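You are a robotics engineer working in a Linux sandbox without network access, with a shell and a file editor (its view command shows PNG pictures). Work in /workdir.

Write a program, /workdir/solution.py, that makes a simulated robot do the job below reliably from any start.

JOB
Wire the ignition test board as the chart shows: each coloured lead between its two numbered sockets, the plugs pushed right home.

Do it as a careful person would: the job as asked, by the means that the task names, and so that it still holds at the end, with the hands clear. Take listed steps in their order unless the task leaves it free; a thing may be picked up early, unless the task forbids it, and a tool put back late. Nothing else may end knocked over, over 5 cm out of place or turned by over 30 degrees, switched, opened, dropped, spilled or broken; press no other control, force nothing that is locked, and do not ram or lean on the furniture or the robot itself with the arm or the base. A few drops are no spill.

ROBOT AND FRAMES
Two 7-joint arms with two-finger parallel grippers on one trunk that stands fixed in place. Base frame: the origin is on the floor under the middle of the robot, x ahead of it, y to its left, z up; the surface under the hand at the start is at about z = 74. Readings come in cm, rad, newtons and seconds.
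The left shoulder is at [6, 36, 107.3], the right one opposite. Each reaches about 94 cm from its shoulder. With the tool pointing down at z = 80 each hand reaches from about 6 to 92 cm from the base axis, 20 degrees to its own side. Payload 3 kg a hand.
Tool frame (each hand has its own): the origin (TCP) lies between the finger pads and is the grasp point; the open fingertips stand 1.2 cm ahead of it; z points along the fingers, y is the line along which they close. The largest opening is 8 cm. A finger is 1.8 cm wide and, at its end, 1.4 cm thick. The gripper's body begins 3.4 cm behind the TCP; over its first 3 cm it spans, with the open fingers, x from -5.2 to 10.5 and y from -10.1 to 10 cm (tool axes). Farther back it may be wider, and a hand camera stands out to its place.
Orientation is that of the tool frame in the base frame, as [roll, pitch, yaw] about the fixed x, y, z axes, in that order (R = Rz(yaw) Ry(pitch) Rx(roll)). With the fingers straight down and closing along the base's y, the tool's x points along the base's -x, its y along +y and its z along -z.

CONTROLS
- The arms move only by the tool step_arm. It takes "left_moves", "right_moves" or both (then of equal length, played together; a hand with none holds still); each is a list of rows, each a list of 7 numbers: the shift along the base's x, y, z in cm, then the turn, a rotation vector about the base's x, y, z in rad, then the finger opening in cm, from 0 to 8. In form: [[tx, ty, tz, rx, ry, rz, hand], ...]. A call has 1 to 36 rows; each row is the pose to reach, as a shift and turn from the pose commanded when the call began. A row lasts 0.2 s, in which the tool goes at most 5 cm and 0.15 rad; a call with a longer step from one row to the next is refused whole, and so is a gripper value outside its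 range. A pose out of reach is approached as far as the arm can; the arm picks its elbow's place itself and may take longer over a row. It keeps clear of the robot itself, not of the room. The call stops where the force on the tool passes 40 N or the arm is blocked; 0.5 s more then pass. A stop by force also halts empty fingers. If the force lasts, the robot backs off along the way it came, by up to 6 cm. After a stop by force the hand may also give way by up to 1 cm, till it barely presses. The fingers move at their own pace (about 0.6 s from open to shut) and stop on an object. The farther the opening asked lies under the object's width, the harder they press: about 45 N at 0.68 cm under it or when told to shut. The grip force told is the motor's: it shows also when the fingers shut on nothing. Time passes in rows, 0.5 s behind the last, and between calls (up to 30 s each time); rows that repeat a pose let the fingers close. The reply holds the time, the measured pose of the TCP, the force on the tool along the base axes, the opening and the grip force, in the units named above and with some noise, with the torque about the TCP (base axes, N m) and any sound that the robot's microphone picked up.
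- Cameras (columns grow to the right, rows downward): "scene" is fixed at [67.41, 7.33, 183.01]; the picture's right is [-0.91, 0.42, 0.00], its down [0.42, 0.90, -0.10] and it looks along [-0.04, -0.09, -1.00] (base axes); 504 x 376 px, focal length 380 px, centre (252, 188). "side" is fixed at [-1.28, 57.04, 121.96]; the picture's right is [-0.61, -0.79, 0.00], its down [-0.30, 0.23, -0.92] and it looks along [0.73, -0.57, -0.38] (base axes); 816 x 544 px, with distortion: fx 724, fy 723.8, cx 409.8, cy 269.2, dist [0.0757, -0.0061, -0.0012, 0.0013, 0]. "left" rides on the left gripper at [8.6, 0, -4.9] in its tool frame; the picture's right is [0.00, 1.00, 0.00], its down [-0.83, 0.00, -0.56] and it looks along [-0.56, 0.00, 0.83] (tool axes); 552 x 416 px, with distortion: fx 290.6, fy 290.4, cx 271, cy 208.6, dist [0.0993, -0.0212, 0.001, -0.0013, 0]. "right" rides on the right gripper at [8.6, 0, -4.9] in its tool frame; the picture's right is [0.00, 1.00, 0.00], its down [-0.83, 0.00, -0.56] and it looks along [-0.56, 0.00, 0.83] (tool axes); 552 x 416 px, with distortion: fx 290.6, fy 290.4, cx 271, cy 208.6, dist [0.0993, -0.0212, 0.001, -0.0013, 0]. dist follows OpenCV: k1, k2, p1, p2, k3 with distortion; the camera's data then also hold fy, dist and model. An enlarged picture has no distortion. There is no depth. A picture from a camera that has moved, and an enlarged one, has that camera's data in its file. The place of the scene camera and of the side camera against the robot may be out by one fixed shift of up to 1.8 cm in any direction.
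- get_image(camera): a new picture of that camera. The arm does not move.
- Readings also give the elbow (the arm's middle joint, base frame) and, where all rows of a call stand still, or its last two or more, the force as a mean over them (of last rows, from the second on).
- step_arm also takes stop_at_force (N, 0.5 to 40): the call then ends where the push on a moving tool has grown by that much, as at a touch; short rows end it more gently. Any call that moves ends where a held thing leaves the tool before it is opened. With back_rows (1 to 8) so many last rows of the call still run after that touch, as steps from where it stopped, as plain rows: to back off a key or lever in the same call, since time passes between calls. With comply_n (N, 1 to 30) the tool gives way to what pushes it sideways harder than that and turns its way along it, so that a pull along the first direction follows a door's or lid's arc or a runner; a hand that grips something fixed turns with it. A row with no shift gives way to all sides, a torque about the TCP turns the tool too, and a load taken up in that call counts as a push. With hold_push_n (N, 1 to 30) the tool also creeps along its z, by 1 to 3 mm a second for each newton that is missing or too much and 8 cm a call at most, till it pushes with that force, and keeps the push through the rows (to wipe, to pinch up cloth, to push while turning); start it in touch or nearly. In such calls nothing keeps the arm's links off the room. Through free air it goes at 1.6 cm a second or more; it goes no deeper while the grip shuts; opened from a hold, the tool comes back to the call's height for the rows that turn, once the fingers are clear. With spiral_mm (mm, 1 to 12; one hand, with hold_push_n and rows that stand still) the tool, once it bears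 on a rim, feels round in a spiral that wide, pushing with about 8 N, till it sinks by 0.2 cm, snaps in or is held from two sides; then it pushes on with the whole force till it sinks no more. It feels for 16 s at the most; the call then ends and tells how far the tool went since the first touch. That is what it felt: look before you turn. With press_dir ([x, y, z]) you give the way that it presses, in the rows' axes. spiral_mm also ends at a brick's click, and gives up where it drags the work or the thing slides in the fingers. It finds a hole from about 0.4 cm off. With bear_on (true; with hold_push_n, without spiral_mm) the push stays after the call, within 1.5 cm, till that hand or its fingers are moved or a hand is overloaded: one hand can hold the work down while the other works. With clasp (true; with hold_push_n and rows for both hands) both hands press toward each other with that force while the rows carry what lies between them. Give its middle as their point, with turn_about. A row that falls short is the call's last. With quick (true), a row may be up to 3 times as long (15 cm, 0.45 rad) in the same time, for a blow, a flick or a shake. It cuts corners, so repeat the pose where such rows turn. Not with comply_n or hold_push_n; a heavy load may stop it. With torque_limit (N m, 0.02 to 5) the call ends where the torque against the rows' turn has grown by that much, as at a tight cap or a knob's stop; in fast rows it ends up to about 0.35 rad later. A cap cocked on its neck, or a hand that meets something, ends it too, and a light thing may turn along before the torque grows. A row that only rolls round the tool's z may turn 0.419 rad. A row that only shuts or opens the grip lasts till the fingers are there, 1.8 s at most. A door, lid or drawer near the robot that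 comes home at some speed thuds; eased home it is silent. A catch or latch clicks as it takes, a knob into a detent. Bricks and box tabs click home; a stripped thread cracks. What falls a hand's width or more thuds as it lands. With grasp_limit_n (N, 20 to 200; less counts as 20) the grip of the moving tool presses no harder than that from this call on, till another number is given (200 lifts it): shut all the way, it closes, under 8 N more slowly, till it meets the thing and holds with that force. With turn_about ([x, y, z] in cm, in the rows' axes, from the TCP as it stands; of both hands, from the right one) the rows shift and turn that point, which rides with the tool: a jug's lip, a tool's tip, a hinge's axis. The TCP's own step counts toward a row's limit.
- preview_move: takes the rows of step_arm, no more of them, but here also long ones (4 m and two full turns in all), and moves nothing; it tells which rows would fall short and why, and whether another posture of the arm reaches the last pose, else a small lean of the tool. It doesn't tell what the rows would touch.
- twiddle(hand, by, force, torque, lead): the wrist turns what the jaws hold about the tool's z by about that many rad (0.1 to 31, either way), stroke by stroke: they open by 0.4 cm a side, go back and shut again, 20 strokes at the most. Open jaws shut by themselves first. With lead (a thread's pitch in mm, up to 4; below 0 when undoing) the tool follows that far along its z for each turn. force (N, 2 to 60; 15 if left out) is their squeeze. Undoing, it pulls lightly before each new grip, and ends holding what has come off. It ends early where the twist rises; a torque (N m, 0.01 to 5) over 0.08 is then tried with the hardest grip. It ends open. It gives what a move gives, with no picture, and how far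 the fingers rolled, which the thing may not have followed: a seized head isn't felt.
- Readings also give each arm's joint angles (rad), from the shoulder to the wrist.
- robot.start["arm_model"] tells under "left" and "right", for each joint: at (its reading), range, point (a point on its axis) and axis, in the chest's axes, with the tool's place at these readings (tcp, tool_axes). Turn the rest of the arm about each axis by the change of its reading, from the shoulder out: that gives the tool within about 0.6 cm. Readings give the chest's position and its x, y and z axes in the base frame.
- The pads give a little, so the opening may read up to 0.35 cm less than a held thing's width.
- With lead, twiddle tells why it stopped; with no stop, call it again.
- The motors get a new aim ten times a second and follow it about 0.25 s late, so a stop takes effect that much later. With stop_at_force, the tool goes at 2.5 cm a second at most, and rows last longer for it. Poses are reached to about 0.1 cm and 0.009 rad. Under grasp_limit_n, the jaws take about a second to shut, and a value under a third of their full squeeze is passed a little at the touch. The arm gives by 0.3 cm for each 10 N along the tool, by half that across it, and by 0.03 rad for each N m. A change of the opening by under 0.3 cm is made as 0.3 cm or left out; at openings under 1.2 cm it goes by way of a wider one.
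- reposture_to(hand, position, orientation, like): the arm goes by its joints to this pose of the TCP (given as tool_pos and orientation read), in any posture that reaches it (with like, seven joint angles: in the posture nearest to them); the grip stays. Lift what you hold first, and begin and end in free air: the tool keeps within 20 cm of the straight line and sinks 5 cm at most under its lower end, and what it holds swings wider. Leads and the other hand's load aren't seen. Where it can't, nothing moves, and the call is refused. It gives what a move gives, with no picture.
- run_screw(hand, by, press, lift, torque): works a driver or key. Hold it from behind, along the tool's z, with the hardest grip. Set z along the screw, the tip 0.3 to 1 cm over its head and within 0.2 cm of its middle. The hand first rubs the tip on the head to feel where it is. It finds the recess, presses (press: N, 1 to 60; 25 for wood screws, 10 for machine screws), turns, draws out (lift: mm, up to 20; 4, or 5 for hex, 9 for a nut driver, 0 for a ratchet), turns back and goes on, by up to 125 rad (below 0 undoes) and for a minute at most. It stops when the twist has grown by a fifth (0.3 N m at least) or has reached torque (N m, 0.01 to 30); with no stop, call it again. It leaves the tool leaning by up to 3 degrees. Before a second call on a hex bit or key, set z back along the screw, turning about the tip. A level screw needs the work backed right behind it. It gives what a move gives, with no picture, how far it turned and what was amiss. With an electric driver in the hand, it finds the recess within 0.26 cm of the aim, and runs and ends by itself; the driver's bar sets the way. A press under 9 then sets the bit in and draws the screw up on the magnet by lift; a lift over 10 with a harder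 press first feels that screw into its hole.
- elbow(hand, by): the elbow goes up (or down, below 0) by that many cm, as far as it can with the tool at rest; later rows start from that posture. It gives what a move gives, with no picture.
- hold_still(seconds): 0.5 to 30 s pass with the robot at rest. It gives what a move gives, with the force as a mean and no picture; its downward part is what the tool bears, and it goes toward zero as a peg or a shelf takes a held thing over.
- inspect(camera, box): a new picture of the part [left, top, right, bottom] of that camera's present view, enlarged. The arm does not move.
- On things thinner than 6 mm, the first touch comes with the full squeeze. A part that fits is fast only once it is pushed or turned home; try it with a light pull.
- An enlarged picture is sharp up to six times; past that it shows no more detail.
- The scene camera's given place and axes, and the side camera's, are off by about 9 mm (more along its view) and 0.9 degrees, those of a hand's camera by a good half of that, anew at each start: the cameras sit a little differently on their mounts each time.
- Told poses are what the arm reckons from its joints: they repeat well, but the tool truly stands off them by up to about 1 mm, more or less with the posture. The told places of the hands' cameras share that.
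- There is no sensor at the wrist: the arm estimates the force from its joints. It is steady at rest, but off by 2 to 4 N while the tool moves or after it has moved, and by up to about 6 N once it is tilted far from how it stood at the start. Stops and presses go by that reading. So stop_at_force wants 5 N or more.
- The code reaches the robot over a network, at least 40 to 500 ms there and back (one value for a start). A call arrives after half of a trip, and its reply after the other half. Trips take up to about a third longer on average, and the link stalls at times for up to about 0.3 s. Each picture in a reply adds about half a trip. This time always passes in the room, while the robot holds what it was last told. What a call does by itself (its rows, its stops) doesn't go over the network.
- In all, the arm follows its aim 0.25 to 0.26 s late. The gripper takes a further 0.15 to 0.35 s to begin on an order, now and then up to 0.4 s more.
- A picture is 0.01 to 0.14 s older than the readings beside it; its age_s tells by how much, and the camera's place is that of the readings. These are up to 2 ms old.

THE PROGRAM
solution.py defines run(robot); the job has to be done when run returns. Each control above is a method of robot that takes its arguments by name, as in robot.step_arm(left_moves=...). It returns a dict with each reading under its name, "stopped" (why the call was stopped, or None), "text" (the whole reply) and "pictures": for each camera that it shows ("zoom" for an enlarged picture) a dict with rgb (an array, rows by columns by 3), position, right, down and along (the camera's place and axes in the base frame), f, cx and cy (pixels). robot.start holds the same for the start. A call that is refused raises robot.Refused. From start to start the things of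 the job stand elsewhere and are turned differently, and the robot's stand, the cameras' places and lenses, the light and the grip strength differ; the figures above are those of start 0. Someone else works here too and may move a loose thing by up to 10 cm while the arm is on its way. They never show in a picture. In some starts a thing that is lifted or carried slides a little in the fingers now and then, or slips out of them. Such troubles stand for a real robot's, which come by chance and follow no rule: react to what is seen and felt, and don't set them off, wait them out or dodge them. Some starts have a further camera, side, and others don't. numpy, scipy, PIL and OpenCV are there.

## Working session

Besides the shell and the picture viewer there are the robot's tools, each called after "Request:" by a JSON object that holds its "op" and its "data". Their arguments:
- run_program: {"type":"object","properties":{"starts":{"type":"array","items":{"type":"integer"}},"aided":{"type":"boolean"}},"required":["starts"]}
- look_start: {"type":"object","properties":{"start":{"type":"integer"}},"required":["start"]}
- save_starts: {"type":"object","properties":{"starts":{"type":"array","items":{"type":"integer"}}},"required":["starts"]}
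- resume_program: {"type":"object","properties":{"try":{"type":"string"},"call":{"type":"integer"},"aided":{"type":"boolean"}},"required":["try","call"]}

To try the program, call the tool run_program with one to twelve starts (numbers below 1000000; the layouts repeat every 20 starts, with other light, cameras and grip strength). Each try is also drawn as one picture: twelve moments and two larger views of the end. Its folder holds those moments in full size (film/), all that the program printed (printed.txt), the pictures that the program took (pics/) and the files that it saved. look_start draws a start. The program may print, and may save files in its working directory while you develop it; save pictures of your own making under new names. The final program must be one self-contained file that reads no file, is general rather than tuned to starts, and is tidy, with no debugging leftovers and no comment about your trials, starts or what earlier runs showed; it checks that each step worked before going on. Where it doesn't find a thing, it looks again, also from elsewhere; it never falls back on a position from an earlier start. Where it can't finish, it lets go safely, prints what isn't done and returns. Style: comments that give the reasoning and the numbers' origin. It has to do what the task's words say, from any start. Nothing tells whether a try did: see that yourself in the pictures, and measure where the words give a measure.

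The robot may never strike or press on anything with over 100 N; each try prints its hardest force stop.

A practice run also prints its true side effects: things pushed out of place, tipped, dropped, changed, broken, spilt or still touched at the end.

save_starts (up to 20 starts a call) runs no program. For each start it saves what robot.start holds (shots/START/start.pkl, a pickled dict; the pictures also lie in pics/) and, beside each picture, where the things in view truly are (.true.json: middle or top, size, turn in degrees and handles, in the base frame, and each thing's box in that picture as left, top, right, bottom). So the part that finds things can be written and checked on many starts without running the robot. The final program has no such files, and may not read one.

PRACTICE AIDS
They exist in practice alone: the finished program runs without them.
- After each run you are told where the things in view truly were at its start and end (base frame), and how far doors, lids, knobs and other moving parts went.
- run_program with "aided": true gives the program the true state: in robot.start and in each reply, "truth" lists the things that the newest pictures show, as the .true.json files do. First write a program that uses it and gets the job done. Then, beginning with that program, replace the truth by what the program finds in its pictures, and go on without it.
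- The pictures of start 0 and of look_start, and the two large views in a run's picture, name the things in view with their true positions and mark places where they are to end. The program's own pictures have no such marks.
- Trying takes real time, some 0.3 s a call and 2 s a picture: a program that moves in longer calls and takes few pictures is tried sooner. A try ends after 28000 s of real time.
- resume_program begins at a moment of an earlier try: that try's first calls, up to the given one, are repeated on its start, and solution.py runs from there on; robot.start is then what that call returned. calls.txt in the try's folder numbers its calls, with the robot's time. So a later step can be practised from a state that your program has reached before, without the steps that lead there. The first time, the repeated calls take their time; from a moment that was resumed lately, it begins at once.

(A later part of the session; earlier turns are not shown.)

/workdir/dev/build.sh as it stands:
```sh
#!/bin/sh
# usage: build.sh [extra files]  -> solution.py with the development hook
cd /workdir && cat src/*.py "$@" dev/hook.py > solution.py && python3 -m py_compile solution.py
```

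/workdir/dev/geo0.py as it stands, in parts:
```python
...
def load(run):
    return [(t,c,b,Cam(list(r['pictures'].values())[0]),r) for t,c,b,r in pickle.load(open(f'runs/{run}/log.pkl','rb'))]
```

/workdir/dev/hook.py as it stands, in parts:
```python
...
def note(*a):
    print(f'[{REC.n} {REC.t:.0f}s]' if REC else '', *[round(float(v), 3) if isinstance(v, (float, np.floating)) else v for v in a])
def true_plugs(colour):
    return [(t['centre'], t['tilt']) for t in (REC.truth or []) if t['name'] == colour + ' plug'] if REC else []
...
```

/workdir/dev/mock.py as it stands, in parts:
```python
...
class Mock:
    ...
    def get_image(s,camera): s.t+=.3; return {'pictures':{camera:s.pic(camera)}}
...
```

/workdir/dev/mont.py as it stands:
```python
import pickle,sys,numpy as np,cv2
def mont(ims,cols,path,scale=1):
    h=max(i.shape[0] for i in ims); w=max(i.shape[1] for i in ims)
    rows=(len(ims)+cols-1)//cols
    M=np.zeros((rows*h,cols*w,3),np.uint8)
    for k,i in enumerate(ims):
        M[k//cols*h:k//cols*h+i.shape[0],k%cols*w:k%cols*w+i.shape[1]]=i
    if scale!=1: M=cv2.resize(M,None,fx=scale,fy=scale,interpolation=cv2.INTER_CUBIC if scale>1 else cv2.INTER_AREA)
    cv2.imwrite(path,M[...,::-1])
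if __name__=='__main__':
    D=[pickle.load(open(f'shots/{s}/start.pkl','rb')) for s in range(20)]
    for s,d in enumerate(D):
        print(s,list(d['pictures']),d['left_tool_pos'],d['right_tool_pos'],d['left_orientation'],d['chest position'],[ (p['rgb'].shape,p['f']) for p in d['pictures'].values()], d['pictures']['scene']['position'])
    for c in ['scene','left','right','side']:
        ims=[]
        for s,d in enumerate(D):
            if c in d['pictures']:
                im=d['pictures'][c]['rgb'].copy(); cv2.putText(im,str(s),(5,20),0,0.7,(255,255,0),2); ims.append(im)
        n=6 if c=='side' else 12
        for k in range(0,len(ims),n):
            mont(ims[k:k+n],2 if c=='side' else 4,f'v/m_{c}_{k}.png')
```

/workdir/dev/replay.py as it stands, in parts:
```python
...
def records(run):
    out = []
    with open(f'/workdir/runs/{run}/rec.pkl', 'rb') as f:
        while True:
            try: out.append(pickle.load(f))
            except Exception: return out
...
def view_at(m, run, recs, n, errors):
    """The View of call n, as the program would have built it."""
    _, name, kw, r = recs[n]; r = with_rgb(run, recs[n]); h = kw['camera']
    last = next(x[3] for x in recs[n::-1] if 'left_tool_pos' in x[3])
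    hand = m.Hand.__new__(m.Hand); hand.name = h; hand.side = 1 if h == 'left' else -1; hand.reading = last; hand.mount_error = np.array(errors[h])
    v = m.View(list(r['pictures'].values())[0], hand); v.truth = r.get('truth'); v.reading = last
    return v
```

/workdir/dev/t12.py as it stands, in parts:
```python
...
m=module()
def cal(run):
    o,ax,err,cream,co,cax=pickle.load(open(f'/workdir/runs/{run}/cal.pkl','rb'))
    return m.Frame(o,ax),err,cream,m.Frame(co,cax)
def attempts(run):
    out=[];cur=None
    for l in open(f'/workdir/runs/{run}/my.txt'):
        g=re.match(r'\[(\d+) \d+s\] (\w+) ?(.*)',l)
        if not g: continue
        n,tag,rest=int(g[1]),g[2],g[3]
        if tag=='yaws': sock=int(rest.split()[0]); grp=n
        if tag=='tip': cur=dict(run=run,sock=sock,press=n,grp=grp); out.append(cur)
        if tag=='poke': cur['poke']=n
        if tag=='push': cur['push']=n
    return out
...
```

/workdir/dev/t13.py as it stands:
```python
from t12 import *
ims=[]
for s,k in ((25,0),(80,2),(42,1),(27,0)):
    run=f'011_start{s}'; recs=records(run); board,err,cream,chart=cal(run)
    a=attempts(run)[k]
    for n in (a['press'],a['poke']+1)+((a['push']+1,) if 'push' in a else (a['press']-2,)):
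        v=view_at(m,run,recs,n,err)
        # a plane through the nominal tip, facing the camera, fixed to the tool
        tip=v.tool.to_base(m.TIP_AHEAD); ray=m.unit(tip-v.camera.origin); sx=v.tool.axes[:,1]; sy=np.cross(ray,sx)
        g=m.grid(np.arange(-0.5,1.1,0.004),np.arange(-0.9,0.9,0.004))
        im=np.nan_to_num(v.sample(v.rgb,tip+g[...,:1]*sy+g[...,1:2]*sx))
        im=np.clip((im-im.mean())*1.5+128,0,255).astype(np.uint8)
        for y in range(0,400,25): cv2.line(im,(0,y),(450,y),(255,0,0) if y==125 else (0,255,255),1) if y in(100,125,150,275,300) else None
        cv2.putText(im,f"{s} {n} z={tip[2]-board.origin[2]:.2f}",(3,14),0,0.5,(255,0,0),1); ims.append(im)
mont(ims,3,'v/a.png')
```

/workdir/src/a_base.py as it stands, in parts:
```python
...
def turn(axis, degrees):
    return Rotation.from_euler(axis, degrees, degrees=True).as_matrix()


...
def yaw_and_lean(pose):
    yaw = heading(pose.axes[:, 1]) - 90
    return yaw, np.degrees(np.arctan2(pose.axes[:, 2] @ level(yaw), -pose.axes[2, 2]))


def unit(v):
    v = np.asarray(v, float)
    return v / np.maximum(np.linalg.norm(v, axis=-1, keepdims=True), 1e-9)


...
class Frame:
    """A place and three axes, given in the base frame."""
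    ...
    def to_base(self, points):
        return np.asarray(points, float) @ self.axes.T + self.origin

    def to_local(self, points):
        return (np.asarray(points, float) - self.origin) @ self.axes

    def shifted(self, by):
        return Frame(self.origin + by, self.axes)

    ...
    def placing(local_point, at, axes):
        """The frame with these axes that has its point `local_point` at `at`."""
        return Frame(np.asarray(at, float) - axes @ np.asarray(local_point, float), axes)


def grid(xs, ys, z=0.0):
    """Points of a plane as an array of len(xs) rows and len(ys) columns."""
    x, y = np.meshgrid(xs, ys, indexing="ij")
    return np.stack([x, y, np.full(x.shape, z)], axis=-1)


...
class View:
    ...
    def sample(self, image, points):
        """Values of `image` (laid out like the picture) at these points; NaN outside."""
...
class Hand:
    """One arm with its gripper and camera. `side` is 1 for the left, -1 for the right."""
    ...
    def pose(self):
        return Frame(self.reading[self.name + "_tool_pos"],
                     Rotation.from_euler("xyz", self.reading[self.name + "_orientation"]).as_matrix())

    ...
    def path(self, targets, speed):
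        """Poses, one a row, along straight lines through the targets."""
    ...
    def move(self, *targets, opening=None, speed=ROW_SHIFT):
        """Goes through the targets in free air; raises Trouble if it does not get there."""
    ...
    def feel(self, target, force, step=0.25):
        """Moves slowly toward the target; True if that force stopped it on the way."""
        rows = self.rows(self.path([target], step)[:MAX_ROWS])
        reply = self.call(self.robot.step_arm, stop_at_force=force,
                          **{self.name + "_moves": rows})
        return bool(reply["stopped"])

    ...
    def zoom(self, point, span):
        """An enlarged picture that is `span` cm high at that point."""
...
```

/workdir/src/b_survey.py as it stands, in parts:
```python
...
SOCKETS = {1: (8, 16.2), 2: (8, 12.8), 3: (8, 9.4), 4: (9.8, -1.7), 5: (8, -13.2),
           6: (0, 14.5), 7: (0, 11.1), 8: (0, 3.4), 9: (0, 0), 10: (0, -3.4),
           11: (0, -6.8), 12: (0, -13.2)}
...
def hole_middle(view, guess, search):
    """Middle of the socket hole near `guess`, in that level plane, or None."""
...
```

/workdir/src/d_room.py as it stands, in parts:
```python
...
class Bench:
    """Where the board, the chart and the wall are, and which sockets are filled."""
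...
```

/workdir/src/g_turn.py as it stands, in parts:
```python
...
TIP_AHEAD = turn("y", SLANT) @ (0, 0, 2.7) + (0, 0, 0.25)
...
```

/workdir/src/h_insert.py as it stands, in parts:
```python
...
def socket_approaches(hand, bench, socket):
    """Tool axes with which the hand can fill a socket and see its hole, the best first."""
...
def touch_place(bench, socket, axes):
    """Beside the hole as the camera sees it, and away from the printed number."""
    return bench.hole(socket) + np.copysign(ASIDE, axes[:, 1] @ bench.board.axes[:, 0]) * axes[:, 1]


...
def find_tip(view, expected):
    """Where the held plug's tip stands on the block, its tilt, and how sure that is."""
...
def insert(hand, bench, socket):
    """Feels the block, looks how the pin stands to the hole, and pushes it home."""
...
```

View /workdir/v/a.png

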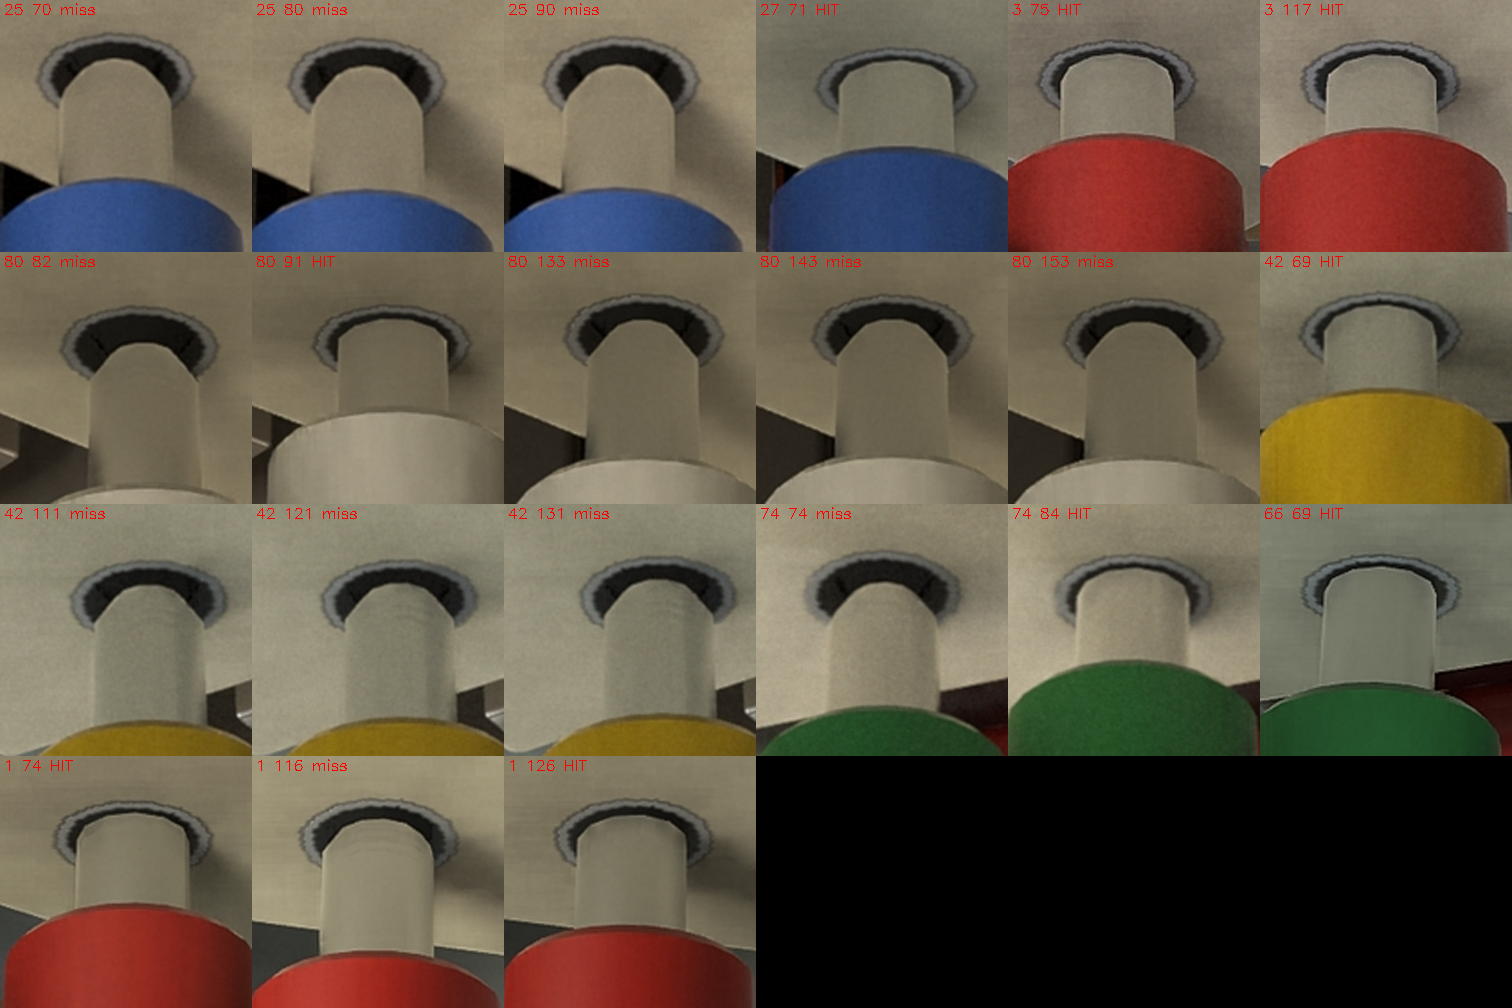

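```bash
cd /workdir && python3 dev/t13.py && echo ok
```

```text
ok
```

View /workdir/v/a.png

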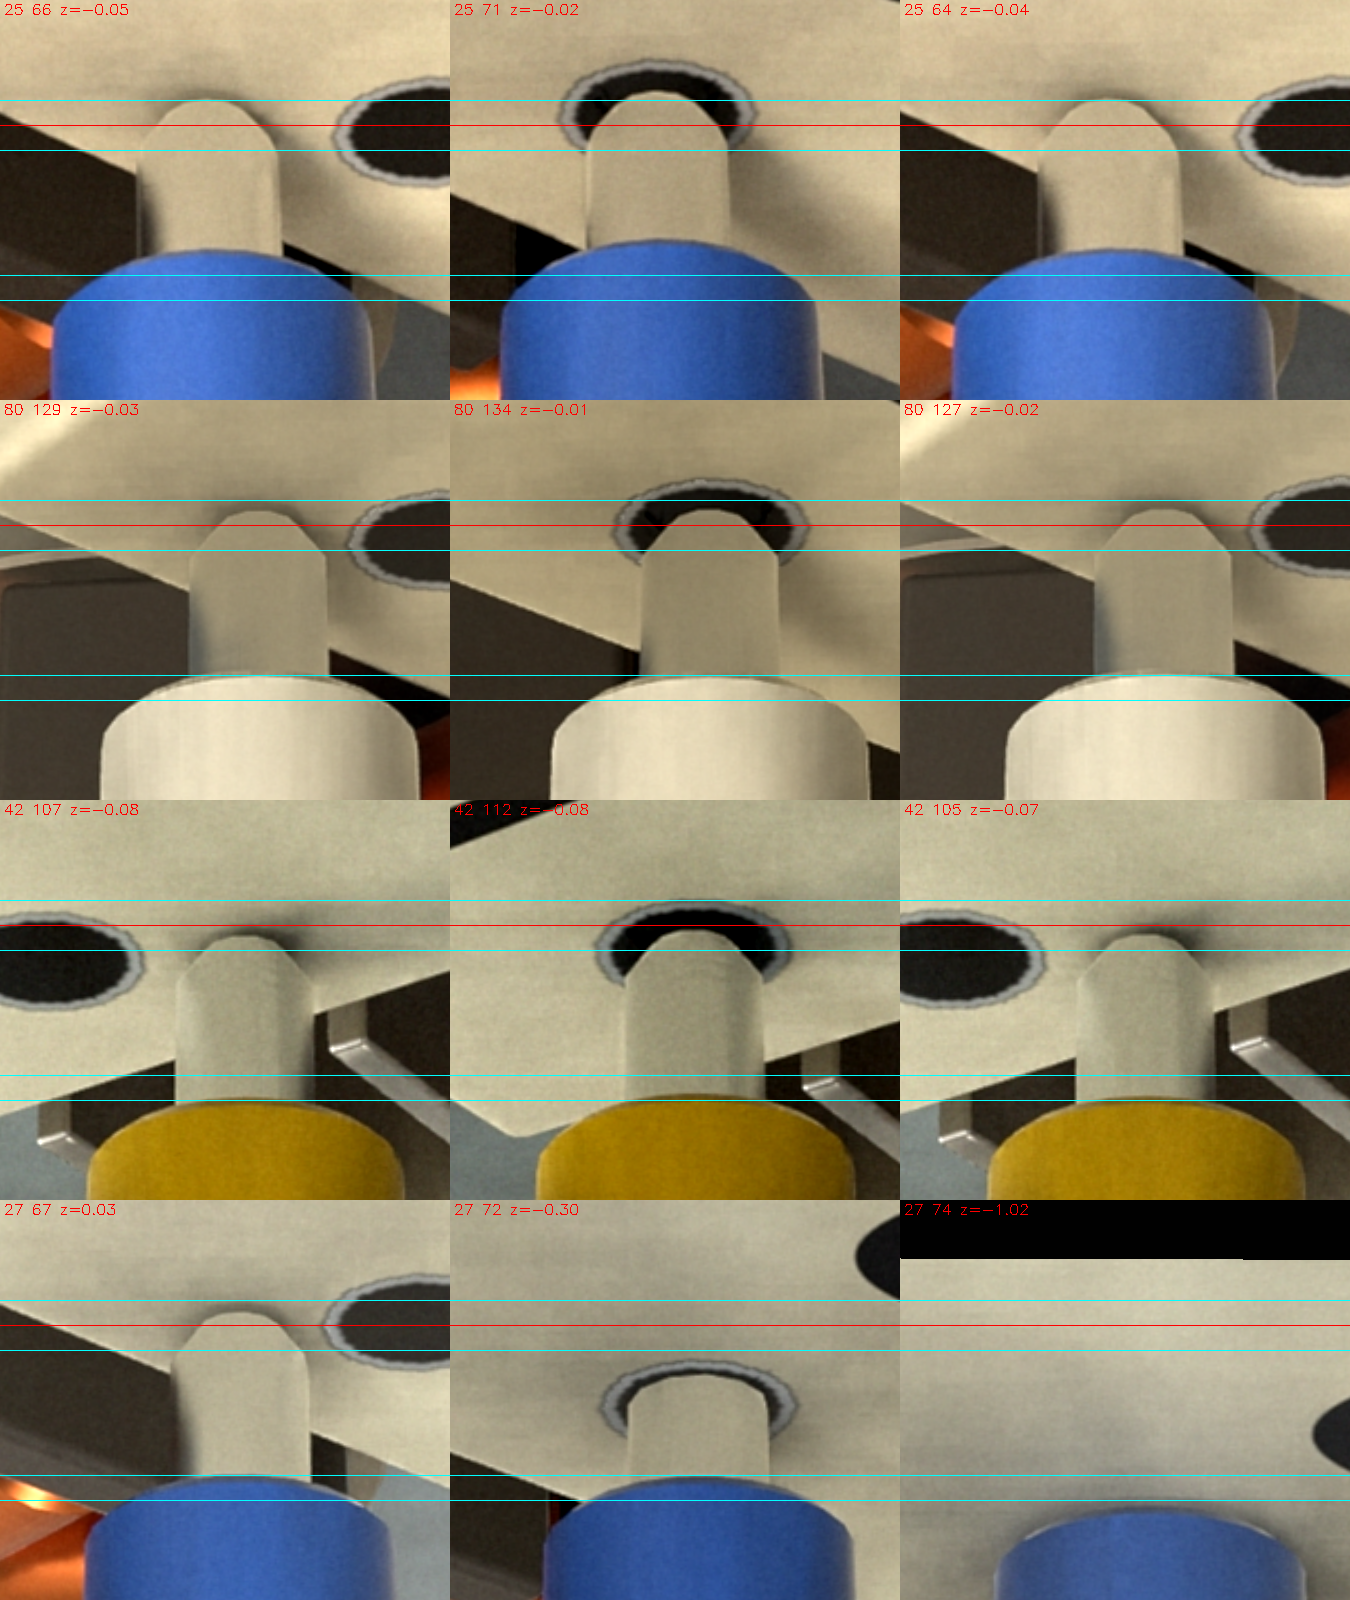

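```bash
cd /workdir && cat > dev/t14.py <<'EOF'
from t12 import *
from scipy.optimize import least_squares
UP=m.UP
def outline(L=1.0,r0=0.15,rp=0.275,rb=0.57):
    arc = np.radians(np.linspace(-60, 60, 7))
    points = [((0, r0 * np.sin(a), r0 * np.cos(a)), (0.5 * np.sin(a), np.cos(a)), 1.5) for a in arc]
    points += [((L, rb * np.sin(a), rb * np.cos(a)), (0.5 * np.sin(a), np.cos(a)), 1) for a in np.radians(np.linspace(-70, 70, 11))]
    for side in (-1, 1):
        points += [((t, side * rp, 0), (side, 0), 1) for t in (0.25, 0.35, 0.45, 0.55)]
        points += [((t, side * 0.6, 0), (side, 0), 1) for t in (1.15, 1.3, 1.45,1.6)]
        points += [((0.055, side*0.212, 0.05), (side,1),2)]
    places, normals, weights = (np.array(column, float) for column in zip(*points))
    return places, m.unit(normals), weights / weights.sum()
if __name__=='__main__':
  m.standing_outline=outline
  ims=[]
  for s in (25,27,3,80,42,74,66,1):
    run=f'011_start{s}'; recs=records(run); board,err,cream,chart=cal(run)
    for a in attempts(run):
        hole=board.to_base((*m.SOCKETS[a['sock']],0))
        v=view_at(m,run,recs,a['press'],err)
        seen=m.hole_middle(v,hole,0.5)
        tip,tilt,sure=m.find_tip(v,v.tool.to_base(m.TIP_AHEAD)*(1,1,0)+hole[2]*UP)
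        local=v.tool.to_local(tip)
        p=view_at(m,run,recs,a['poke']+1,err); o=view_at(m,run,recs,a['poke']+1,err)
        R=m.turn('z',m.yaw_and_lean(v.tool)[0])
        h=v.hand.name; r=recs[a['poke']-1][3]; over=m.Frame(r[h+'_tool_pos'],m.Rotation.from_euler('xyz',r[h+'_orientation']).as_matrix())
        print(s,a['poke'],'HIT ' if 'push' in a else 'miss','tilt',tilt,round(sure,2),'over',(over.to_base(local)-seen)@R,'poke',(p.tool.to_base(local)-seen)@R, recs[a['poke']][3]['stopped'][-60:])
EOF
python3 dev/t14.py
```

```text
25 70 miss tilt -3.25 0.63 over [ 0.007 -0.     0.38 ] poke [-0.05   0.015  0.03 ] ose now lies on the row's line, as far along as the tool got
25 80 miss tilt -3.25 0.63 over [ 0.064 -0.011  0.39 ] poke [-0.006 -0.018  0.03 ] ose now lies on the row's line, as far along as the tool got
25 90 miss tilt -2.25 0.62 over [ 0.005 -0.078  0.37 ] poke [-0.017  0.016  0.   ] ose now lies on the row's line, as far along as the tool got
27 71 HIT  tilt -3.5 0.58 over [ 0.029 -0.022  0.47 ] poke [-0.006  0.015 -0.33 ] ose now lies on the row's line, as far along as the tool got
3 75 HIT  tilt -2.125 0.65 over [-0.019 -0.017  0.412] poke [-0.013 -0.021 -0.34 ] ose now lies on the row's line, as far along as the tool got
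3 117 HIT  tilt -1.75 0.63 over [-0.038  0.016  0.39 ] poke [-0.003  0.    -0.35 ] ose now lies on the row's line, as far along as the tool got
80 82 miss tilt -1.75 0.54 over [ 0.06  -0.027  0.37 ] poke [0.102 0.02  0.01 ] ose now lies on the row's line, as far along as the tool got
80 91 HIT  tilt -1.125 0.6 over [0.023 0.015 0.42 ] poke [-0.017  0.035 -0.34 ] ose now lies on the row's line, as far along as the tool got
80 133 miss tilt -3.25 0.66 over [-0.006  0.087  0.38 ] poke [-0.019  0.058  0.021] ose now lies on the row's line, as far along as the tool got
80 143 miss tilt -2.375 0.68 over [0.024 0.018 0.44 ] poke [-0.027  0.037  0.02 ] ose now lies on the row's line, as far along as the tool got
80 153 miss tilt -2.5 0.7 over [0.011 0.077 0.351] poke [-0.     0.028 -0.009] ose now lies on the row's line, as far along as the tool got
42 69 HIT  tilt -3.625 0.66 over [-0.003 -0.055  0.43 ] poke [-0.047 -0.044 -0.33 ] ose now lies on the row's line, as far along as the tool got
42 111 miss tilt -3.875 0.6 over [0.052 0.054 0.37 ] poke [ 0.034 -0.014 -0.   ] ose now lies on the row's line, as far along as the tool got
42 121 miss tilt -3.125 0.59 over [-0.008 -0.023  0.41 ] poke [-0.046  0.024 -0.01 ] ose now lies on the row's line, as far along as the tool got
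42 131 miss tilt -2.875 0.6 over [-0.005  0.037  0.32 ] poke [-0.044  0.    -0.02 ] ose now lies on the row's line, as far along as the tool got
74 74 miss tilt -3.5 0.6 over [ 0.018 -0.026  0.39 ] poke [-0.01  -0.034  0.05 ] ose now lies on the row's line, as far along as the tool got
74 84 HIT  tilt -2.75 0.6 over [-0.018 -0.051  0.41 ] poke [-0.039  0.006 -0.2  ] ose now lies on the row's line, as far along as the tool got
66 69 HIT  tilt -4.625 0.63 over [0.003 0.04  0.45 ] poke [ 0.038 -0.    -0.18 ] ose now lies on the row's line, as far along as the tool got
1 74 HIT  tilt -3.25 0.62 over [0.033 0.01  0.41 ] poke [-0.032  0.002 -0.28 ] ose now lies on the row's line, as far along as the tool got
1 116 miss tilt -2.375 0.64 over [ 0.033 -0.021  0.371] poke [ 0.002  0.012 -0.089] ose now lies on the row's line, as far along as the tool got
1 126 HIT  tilt -0.375 0.63 over [0.032 0.009 0.43 ] poke [ 0.038  0.056 -0.301] ose now lies on the row's line, as far along as the tool got
```

```bash
cd /workdir && python3 - <<'EOF'
import sys; sys.path.insert(0,'dev')
from replay import *
recs=records('011_start25')
print(recs[70][3]['text'][:900]); print(recs[63][3]['text'][:500])
EOF
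sed -n 60,66p runs/011_start25/calls.txt | cut -c1-150
cat > dev/res.py <<'EOF'

def resumed(robot, run_name):
    import pickle
    o, ax, err, cream, co, cax = pickle.load(open(f'/workdir/runs/{run_name}/cal.pkl', 'rb'))
    start = dict(robot.start); start['pictures'] = {n: robot.get_image(camera=n)['pictures'][n] for n in ('left', 'right')}
    robot.start = start
    hands = [Hand(robot, "left", 1), Hand(robot, "right", -1)]
    hands[0].other, hands[1].other = hands[1], hands[0]
    for h in hands:
        h.mount_error, h.cream = err[h.name], cream[h.name]
        if h.width < 1.3: h.opening = 0
    pickle.dump((o, ax, err, cream, co, cax), open('cal.pkl', 'wb'))
    return hands, Bench(Frame(o, ax), Frame(co, cax))
EOF
cat > dev/x3.py <<'EOF'

def run(robot):
    global COLOUR
    COLOUR = 'blue'
    hands, bench = resumed(robot, '011_start25')
    hand, socket = hands[0], 2
    hole = bench.hole(socket); axes = socket_approaches(hand, bench, socket)[0]
    at = lambda place: Frame.placing(TIP_AHEAD, place, axes)
    beside = touch_place(bench, socket, axes)
    R = turn('z', yaw_and_lean(at(hole))[0])
    for line in ([(a, 0) for a in (0, -.05, -.1, -.15, -.2, -.25, .05, .1, .15)], [(0, a) for a in (-.05, -.1, -.15, -.2, .05, .1, .15, .2)], [(-.1, a) for a in (-.05, -.1, -.15, .05, .1, .15)]):
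        hand.move(at(beside + 0.6 * UP), at(beside + 0.6 * UP))
        hand.feel(at(beside - 0.9 * UP), 6, step=0.2)
        view = hand.zoom((hole + beside) / 2 + 0.7 * UP, 3.6); touching = hand.pose
        seen = hole_middle(view, hole, 0.5)
        tip, tilt, sure = find_tip(view, touching.to_base(TIP_AHEAD) * (1, 1, 0) + hole[2] * UP)
        note('tip', (tip - touching.to_base(TIP_AHEAD)) @ R, tilt, true_plugs(COLOUR))
        over = Frame(touching.origin + seen - tip, axes); local = touching.to_local(tip)
        for a, b in line:
            p = over.shifted(R @ (a, b, 0))
            hand.move(hand.pose.shifted((over.origin[2] + 0.4 - hand.pose.origin[2]) * UP), p.shifted(0.4 * UP), p.shifted(0.4 * UP))
            before = (hand.pose.to_base(local) - seen) @ R
            hand.feel(p.shifted(-1.3 * UP), 7, step=0.2)
            note('poke', a, b, before, (hand.pose.to_base(local) - seen) @ R, hand.force @ R)
            hand.zoom((hole + beside) / 2 + 0.7 * UP, 3.6)
        hand.move(hand.pose.shifted((over.origin[2] + 0.6 - hand.pose.origin[2]) * UP))
EOF
sh dev/build.sh dev/res.py dev/x3.py
```

```text
t: 112.4
left_tool_pos: [49.45, 20.57, 80.88]
left_orientation: [3.136, 0.209, -2.442]
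left_contact_force: [0.2, 0.7, 1.2]
left_wrist_torque: [0.06, 0.08, -0.02]
left_width: 1.11
left_grasp_force: 24.0
left_joint angles: [0.08, 0.304, 0.204, 2.512, -0.84, 0.319, 1.773]
left_elbow: [22.99, 32.98, 135.0]
right_tool_pos: [46.03, -26.33, 103.93]
right_orientation: [1.569, -0.002, -3.142]
right_contact_force: [-3.7, 0.4, -2.4]
right_wrist_torque: [0.39, 0.0, -0.76]
right_width: 3.62
right_grasp_force: 0.1
right_joint angles: [0.035, 0.021, -0.339, 2.534, 1.321, 1.745, -1.005]
right_elbow: [14.6, -38.4, 138.71]
left joints allow a turn about the tool's z of: [5.585, -1.745]
chest position: [-0.0, 0.01, 107.31]
chest axes: [[1.0, 0.0, 0.0], [0.0, 1.0, 0.0], [0.0, 0.0, 1.0]]
stopped in row 4 (left hand): the force on the tool changed by as much as was asked; the commanded pose now lies on the ro
t: 106.0
left_tool_pos: [50.0, 19.85, 80.86]
left_orientation: [3.136, 0.208, -2.439]
left_contact_force: [-0.4, -1.2, 0.8]
left_wrist_torque: [0.04, -0.07, -0.05]
left_width: 1.11
left_grasp_force: 23.8
left_joint angles: [0.082, 0.318, 0.218, 2.487, -0.824, 0.335, 1.772]
left_elbow: [23.3, 32.8, 134.8]
right_tool_pos: [46.03, -26.33, 103.93]
right_orientation: [1.569, -0.002, -3.142]
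right_contact_force: [-3.7, 0.5, -2.4]
right_wrist_torque: [0.42, 0.06, -0.74]
right_width: 3.62
right_grasp_fo
60 98.8 s step_arm
61 103.9 s step_arm
62 103.9 s inspect
63 106.0 s step_arm
64 106.0 s inspect
65 107.0 s step_arm
66 107.2 s inspect
```

Request:
{"op": "resume_program", "data": {"try": "011_start25", "call": 62, "aided": true}}

```text
start 25: the program ran to its end; ended at 184 s after 83 calls; force stops 0; side effects: tb blue b is still touched; tb blue lead is still touched; picture: runs/012_start25/film.png
truly, at the start (base frame, cm): red lead middle [41.1, 45.6, 74.3]; red plug middle [39.5, 33.9, 74.6], turned -175.0 degrees; red plug middle [44.6, 34.4, 74.6], turned 5.0 degrees; blue lead middle [51.9, 47.0, 74.3]; blue plug middle [48.6, 35.7, 74.6], turned 176.0 degrees; blue plug middle [53.8, 35.4, 74.6], turned -3.0 degrees; white lead middle [59.2, 44.8, 74.3]; white plug middle [59.5, 33.0, 74.6], turned -166.0 degrees; white plug middle [64.5, 34.3, 74.6], turned 14.0 degrees; yellow lead middle [38.0, -30.7, 74.3]; yellow plug middle [38.8, -18.9, 74.6], turned 164.0 degrees; yellow plug middle [43.7, -20.3, 74.6], turned -16.0 degrees; green lead middle [52.2, -32.9, 74.3]; green plug middle [51.3, -21.1, 74.6], turned 172.0 degrees; green plug middle [56.5, -21.9, 74.6], turned -8.0 degrees; black lead middle [69.0, -31.0, 74.3]
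truly, at the end (base frame, cm): red lead middle [41.1, 45.6, 74.3]; red plug middle [39.5, 33.9, 74.6], turned -175.0 degrees; red plug middle [44.6, 34.4, 74.6], turned 5.0 degrees; blue lead middle [56.7, 24.6, 78.4]; blue plug middle [47.6, 33.4, 74.6], turned 64.0 degrees; blue plug middle [49.1, 20.8, 80.8], turned -135.0 degrees; white lead middle [59.2, 44.8, 74.3]; white plug middle [59.5, 33.0, 74.6], turned -166.0 degrees; white plug middle [64.5, 34.3, 74.6], turned 14.0 degrees; yellow lead middle [38.0, -30.7, 74.3]; yellow plug middle [38.8, -18.9, 74.6], turned 164.0 degrees; yellow plug middle [43.7, -20.3, 74.6], turned -16.0 degrees; green lead middle [52.2, -32.9, 74.3]; green plug middle [51.3, -21.1, 74.6], turned 172.0 degrees; green plug middle [56.5, -21.9, 74.6], turned -8.0 degrees; black lead middle [69.0, -31.0, 74.3]
```

```bash
cd /workdir; cut -c1-150 runs/012_start25/my.txt
```

```text
[2 0s] yaws 2 [(np.float64(-0.68), 40), (np.float64(-0.57), 30), (np.float64(-0.57), 50)]
[5 107s] tip [-0.085 -0.105  0.022] 2.5 [([48.1, 33.2, 74.6], 90), ([50.0, 20.0, 80.1], 1)]
[7 111s] poke 0 0 [-0.021  0.01   0.411] [-0.001 -0.009 -0.219] [-0.171 -1.293  2.6  ]
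[10 114s] poke -0.05 0 [-0.054 -0.013  0.38 ] [-0.04  -0.012 -0.23 ] [0.922 0.01  2.5  ]
[13 117s] poke -0.1 0 [-0.012 -0.031  0.351] [-0.058  0.008 -0.149] [ 1.584 -1.068  1.9  ]
[16 120s] poke -0.15 0 [-0.241 -0.076  0.351] [-0.152 -0.047 -0.199] [-0.156 -0.652  2.7  ]
[19 123s] poke -0.2 0 [-0.22   0.008  0.32 ] [-0.2   -0.022 -0.32 ] [ 0.2   -1.473  1.1  ]
[22 126s] poke -0.25 0 [-0.28  -0.079  0.421] [-0.269 -0.035 -0.329] [0.769 0.138 1.   ]
[25 129s] poke 0.05 0 [0.017 0.093 0.481] [ 0.061 -0.019 -0.04 ] [-0.695 -0.984  0.8  ]
[28 132s] poke 0.1 0 [ 0.041 -0.028  0.39 ] [ 0.053  0.021 -0.039] [-0.86  -0.714 -0.4  ]
[31 135s] poke 0.15 0 [ 0.19  -0.002  0.371] [ 0.213 -0.026 -0.039] [ 0.23  -0.193  0.4  ]
[36 138s] tip [ 0.011 -0.037  0.072] 0.0 [([47.9, 33.2, 74.6], 90), ([49.9, 20.0, 80.1], 5)]
[38 142s] poke 0 -0.05 [-0.003 -0.08   0.391] [-0.041  0.013 -0.11 ] [-0.331  0.539  2.4  ]
[41 144s] poke 0 -0.1 [ 0.081 -0.227  0.36 ] [ 0.051 -0.036 -0.02 ] [-1.079  2.603  0.   ]
[44 147s] poke 0 -0.15 [ 0.043 -0.223  0.41 ] [ 0.023 -0.246 -0.02 ] [-0.549  0.591  2.   ]
[47 150s] poke 0 -0.2 [ 0.006 -0.269  0.39 ] [ 0.042 -0.223 -0.02 ] [ 0.356 -0.821 -0.2  ]
[50 153s] poke 0 0.05 [-0.082  0.014  0.39 ] [ 0.025  0.002 -0.34 ] [ 0.39  -2.024  0.4  ]
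[53 156s] poke 0 0.1 [-0.034  0.062  0.51 ] [ 0.026  0.041 -0.14 ] [ 2.177 -3.784 -0.4  ]
[56 159s] poke 0 0.15 [-0.082  0.254  0.34 ] [0.03  0.053 0.   ] [ 1.64  -3.335  0.8  ]
[59 162s] poke 0 0.2 [-0.071  0.323  0.27 ] [0.006 0.16  0.02 ] [ 0.958 -4.459  2.4  ]
[64 165s] tip [ 0.043 -0.077  0.042] -1.375 [([47.7, 33.4, 74.6], 90), ([50.0, 20.0, 80.1], 3)]
[66 169s] poke -0.1 -0.05 [-0.183 -0.078  0.379] [-0.083 -0.005 -0.161] [-0.643 -0.766  1.3  ]
[69 172s] poke -0.1 -0.1 [-0.171 -0.063  0.329] [-0.099 -0.034 -0.121] [0.551 0.19  0.4  ]
[72 175s] poke -0.1 -0.15 [-0.187 -0.241  0.39 ] [-0.108 -0.059 -0.061] [0.384 3.725 0.6  ]
[75 178s] poke -0.1 0.05 [-0.13  -0.071  0.34 ] [-0.132 -0.043 -0.03 ] [ 0.254 -0.475  0.9  ]
[78 181s] poke -0.1 0.1 [-0.08   0.076  0.389] [-0.117 -0.021 -0.18 ] [-0.564 -0.049  3.4  ]
[81 183s] poke -0.1 0.15 [-0.12   0.256  0.36 ] [-0.092  0.258 -0.05 ] [ 0.049 -0.564  0.6  ]
cpu 4.2
```

```bash
cd /workdir && cat > dev/t15.py <<'EOF'
from t12 import *
import sys
run=sys.argv[1]; recs=records(run); board,err,cream,chart=cal(run); ims=[]
hole=board.to_base((*m.SOCKETS[2],0))
for l in open(f'runs/{run}/my.txt'):
    g=re.match(r'\[(\d+) \d+s\] poke (\S+ \S+) \[.*?\] \[(.*?)\]',l)
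    if not g: continue
    v=view_at(m,run,recs,int(g[1])+1,err)
    ray=m.unit(hole-v.camera.origin); sx=v.tool.axes[:,1]; sy=np.cross(ray,sx)
    gg=m.grid(np.arange(-0.35,0.85,0.005),np.arange(-0.6,0.6,0.005))
    im=np.nan_to_num(v.sample(v.rgb,hole+gg[...,:1]*sy+gg[...,1:2]*sx)).astype(np.uint8)
    cv2.putText(im,g[2]+' d='+g[3].split()[-1],(3,14),0,0.5,(255,0,0),1); ims.append(im)
mont(ims,6,'v/a.png')
EOF
python3 dev/t15.py 012_start25 && echo ok
```

```text
ok
```

View /workdir/v/a.png

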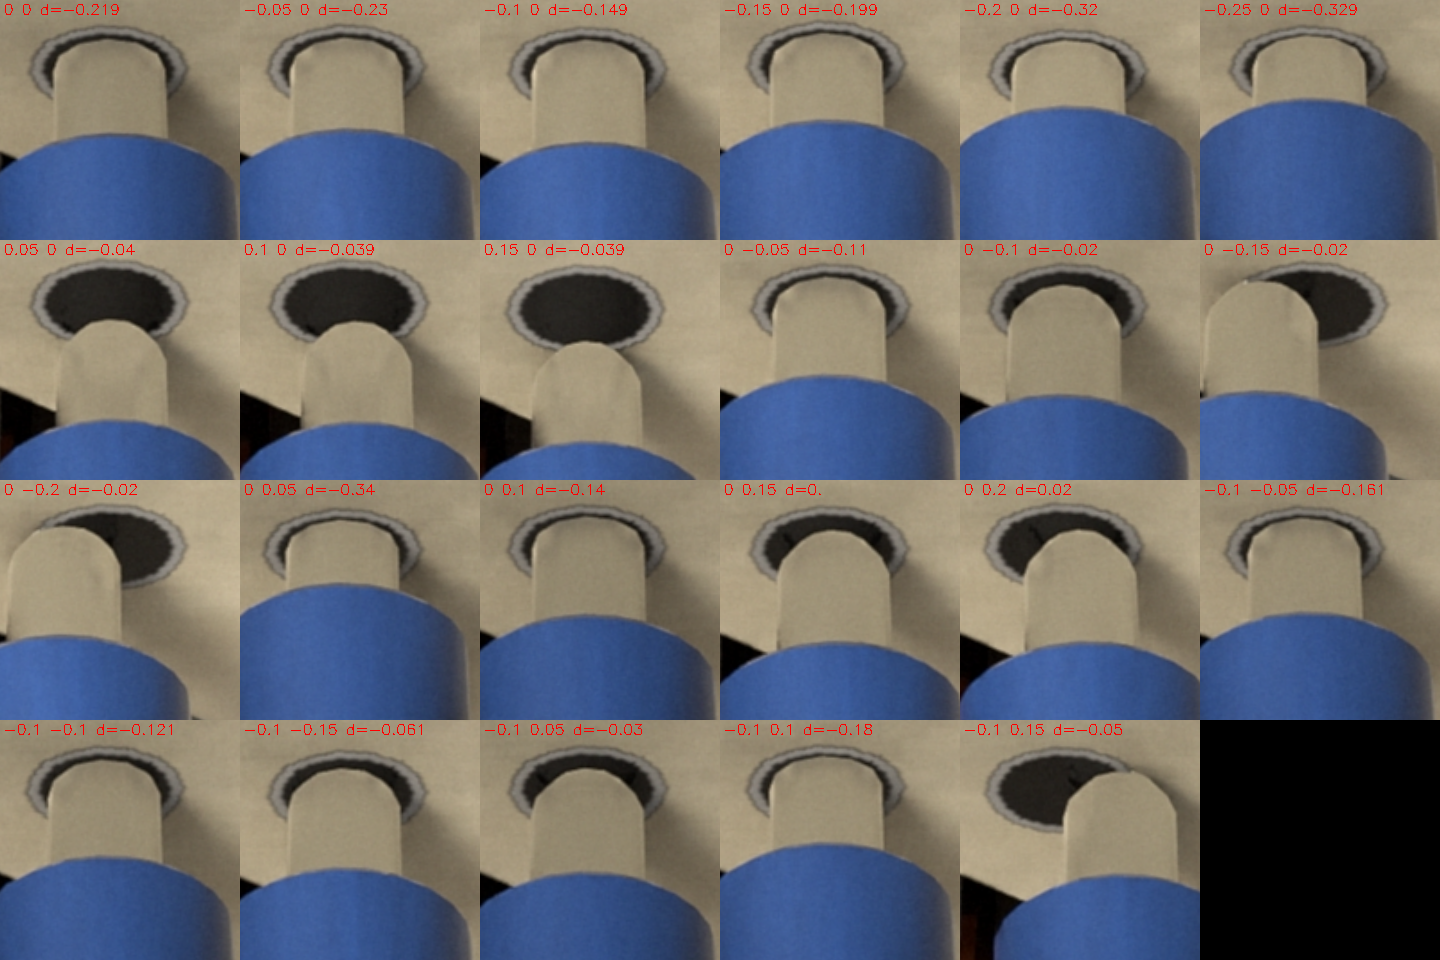

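```bash
cd /workdir && for s in 48 104 97 110; do echo == $s; grep -v -E "rough|fits|'red'|File|\^\^|~~|Traceback|flipped|^    " runs/011_start$s/my.txt | sed 's/np.float64//g; s/array//g' | cut -c1-330; done; python3 - <<'EOF'
import sys; sys.path.insert(0,'dev')
from replay import *
recs=records('011_start48')
print(recs[-1][3]['text'][-1000:])
EOF
```

```text
== 48
[26 43s] board [ 32.266 -13.918  77.998] -1.337 [53, 51] 0.382 [([-0.648, -0.594, -0.5  ,  0.004, -0.011, -0.007]), ([ 0.182,  0.11 , -0.555, -0.009,  0.001, -0.006])]
[28 51s] chart [-1.05   1.488  0.75 ] 0.547
[33 62s] posture right [-0.48 -0.38  0.35  2.9  -0.63  0.62 -1.19]
[34 64s] restored [ 0.21 -0.37 -0.38  2.86 -0.93  0.8  -0.99] [ 39.28 -45.9   92.96]
[37 65s] plugs yellow [(([ 33.76, -40.93, 104.25,  -1.5 ,   0.  ]), ([0.96, 0.98])), (([ 28.73, -42.26, 104.25,   0.  ,   0.  ]), ([nan,  1.]))] [0.8, 0.97, 0.97, 0.8, 0.67, 0.54, 0.56, 0.53] [([28.8, -42.3, 74.6], 90), ([33.8, -41.0, 74.6], 90)]
[39 70s] close [ 33.735 -40.947 104.625  -0.5     0.   ] [0.961 0.976 1.   ] [ 33.735 -40.947  74.61 ] [([28.8, -42.3, 74.6], 90), ([33.8, -41.0, 74.6], 90)]
[43 75s] picked -0.001 1.07 [ 33.8  -41.06  75.25] [-1.2 -0.4  0.8]
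[45 80s] posture left [ 0.12 -0.02 -0.25  2.58  1.45  1.64 -0.99]
<run_path>.Trouble: the left hand cannot reach [ 41. -35.  96.]
cpu 10.1
== 104
[26 44s] board [52.043 -9.506 78.001] 3.636 [52, 50] 0.453 [([ 0.49 ,  0.177, -0.52 ,  0.007,  0.007,  0.01 ]), ([ 0.022,  0.569, -0.299,  0.006,  0.006,  0.011])]
[28 53s] chart [-0.875  0.088  0.75 ] 0.504
[33 61s] chart [-0.875  0.     0.25 ] 0.563
[38 73s] posture right [-0.2   0.19  0.21  2.23 -0.72  0.87 -1.04]
[41 74s] plugs black [(([ 77.22, -36.47, 105.  ,   0.  ,   0.  ]), ([ nan, 0.85])), (([ 72.18, -37.62, 103.5 ,  -1.5 ,   0.  ]), ([ nan, 0.82]))] [0.73, 0.71, 0.71, 0.73, 0.55, 0.57, 0.55, 0.73] []
[45 85s] cord [ 76.724 -55.511  75.301] ((-29.999999999999993), (0.0)) 0.19 [-1.3 -0.5  0.5]
[50 102s] posture right [-0.21  0.19  0.23  2.24 -0.73  0.87 -1.04]
[53 103s] plugs black [(([ 63.67, -32.53,  85.5 ,   0.  ,   0.  ]), ([0.8 , 0.65])), (([ 55.94, -36.9 ,  87.75,   0.  ,   0.  ]), ([0.77, 0.68]))] [0.73, 0.72, 0.61, 0.73, 0.7, 0.73, 0.61, 0.49] []
[55 107s] close [ 63.662 -32.544  85.875  -1.      0.   ] [0.803 0.648 0.93 ] [ 63.662 -32.544  74.624] []
[59 117s] picked 0.088 1.56 [ 63.59 -32.69  75.32] [-0.3  0.   3. ]
<run_path>.Trouble: the fingers missed the black plug
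cpu 12.8
== 97
[26 40s] board [33.781 -7.246 78.052] 0.162 [48, 52] 0.496 [([-0.031,  0.336, -0.641,  0.002,  0.011,  0.005]), ([-0.165,  0.237,  1.243,  0.005, -0.007, -0.002])]
[28 49s] chart [-2.712 -0.788 -0.5  ] 0.631
[33 59s] posture left [-0.04 -0.2   0.52  2.66 -0.42  0.93 -0.8 ]
[34 60s] restored [-0.04 -0.2   0.52  2.66 -0.42  0.93 -0.8 ] [40.82 24.67 93.07]
[37 61s] plugs white [(([ 51.91,  21.22, 243.75,   1.5 ,   0.03]), ([0.99, 0.99])), (([ 56.62,  18.94, 243.75,   0.  ,   0.  ]), ([ nan, 0.99]))] [0.8, 0.8, 0.99, 0.99, 0.59, 0.62, 0.48, 0.97] [([51.8, 21.4, 74.6], 90), ([56.5, 19.1, 74.6], 90)]
[41 73s] cord [59.444 35.765 75.592] ((20.0), (19.999999999999996)) 0.04 [ 1.3 -0.8  0.2]
<run_path>.Trouble: the fingers missed the white cord
cpu 10.5
== 110
[26 52s] board [ 41.604 -12.168  77.97 ] -2.908 [50, 52] 0.22 [([ 0.265,  0.324, -1.045,  0.005, -0.   ,  0.   ]), ([ 0.171, -0.147,  0.321, -0.001,  0.001,  0.001])]
[28 61s] chart [-0.35  0.35  0.25] 0.727
[33 73s] posture right [-0.25 -0.08  0.18  2.59 -0.73  0.75 -1.06]
[36 75s] plugs black [(([ 67.75, -40.09, 108.  ,   0.  ,   0.  ]), ([0.86, 0.87])), (([ 62.78, -41.5 , 107.25,   0.  ,   0.  ]), ([0.89, 0.83]))] [0.86, 0.86, 0.86, 0.86, 0.55, 0.46, 0.57, 0.0] []
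[40 86s] cord [ 47.225 -60.134  75.27 ] ((-29.999999999999993), (0.0)) 0.21 [-1.9  0.3  3.2]
[45 104s] posture right [-0.29 -0.08  0.22  2.59 -0.74  0.74 -1.05]
[48 106s] plugs black [(([ 67.74, -40.1 , 108.75,   0.  ,   0.  ]), ([0.9 , 0.88])), (([ 62.8 , -41.47, 105.75,   0.  ,   0.  ]), ([0.88, 0.84]))] [0.88, 0.86, 0.89, 0.86, 0.59, 0.53, 0.46, 0.46] []
[52 117s] cord [ 49.625 -55.534  75.27 ] ((-29.999999999999993), (0.0)) 0.21 [-0.4  1.5  2.1]
[57 135s] posture right [-0.3  -0.08  0.23  2.59 -0.74  0.74 -1.06]
[60 137s] plugs black [(([ 67.72, -40.08, 106.5 ,   3.  ,   0.  ]), ([0.89, 0.88])), (([ 62.81, -41.47, 106.5 ,   0.  ,   0.  ]), ([0.88, 0.83]))] [0.89, 0.85, 0.89, 0.85, 0.57, 0.72, 0.56, 0.46] []
[64 151s] cord [ 45.225 -45.534  75.27 ] ((-75.0), (0.0)) 0.18 [-0.7 -0.2  3.1]
[69 169s] posture right [-0.29 -0.08  0.22  2.59 -0.74  0.74 -1.06]
[72 171s] plugs black [(([ 67.73, -40.11, 108.75,  -3.  ,   0.  ]), ([0.86, 0.88])), (([ 62.78, -41.49, 106.5 ,  -1.5 ,   0.  ]), ([0.88, 0.83]))] [0.87, 0.85, 0.85, 0.87, 0.59, 0.5, 0.53, 0.48] []
[76 181s] cord [ 58.825 -59.734  75.27 ] ((0.0), (0.0)) 0.21 [-0.5 -0.9  0.7]
cpu 14.0
t: 82.8
left_tool_pos: [41.41, -29.59, 103.02]
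left_orientation: [-1.573, -0.002, 3.142]
left_contact_force: [0.9, -0.3, 0.4]
left_wrist_torque: [0.1, 0.13, -0.12]
left_width: 3.59
left_grasp_force: 0.2
left_joint angles: [0.709, 0.483, 0.291, 1.874, 2.316, 0.869, -1.121]
left_elbow: [20.91, 20.1, 131.6]
left hand out of reach, approached as far as the arm can: row 12 (row 12: the arm would meet the other arm; short by 0.8 cm and 0.0 rad)
right_tool_pos: [41.25, -41.22, 96.69]
right_orientation: [-3.14, 0.0, -1.569]
right_contact_force: [-1.6, 0.0, 0.1]
right_wrist_torque: [-0.07, -0.21, -0.04]
right_width: 1.07
right_grasp_force: 38.1
right_joint angles: [1.871, 0.967, -1.981, 2.73, 0.962, 1.169, -2.435]
right_elbow: [6.08, -10.71, 128.01]
left joints allow a turn about the tool's z of: [2.618, -4.887]
chest position: [-0.01, -0.03, 107.31]
chest axes: [[1.0, -0.0001, -0.0001], [0.0001, 1.0, 0.0], [0.0001, 0.0, 1.0]]
```

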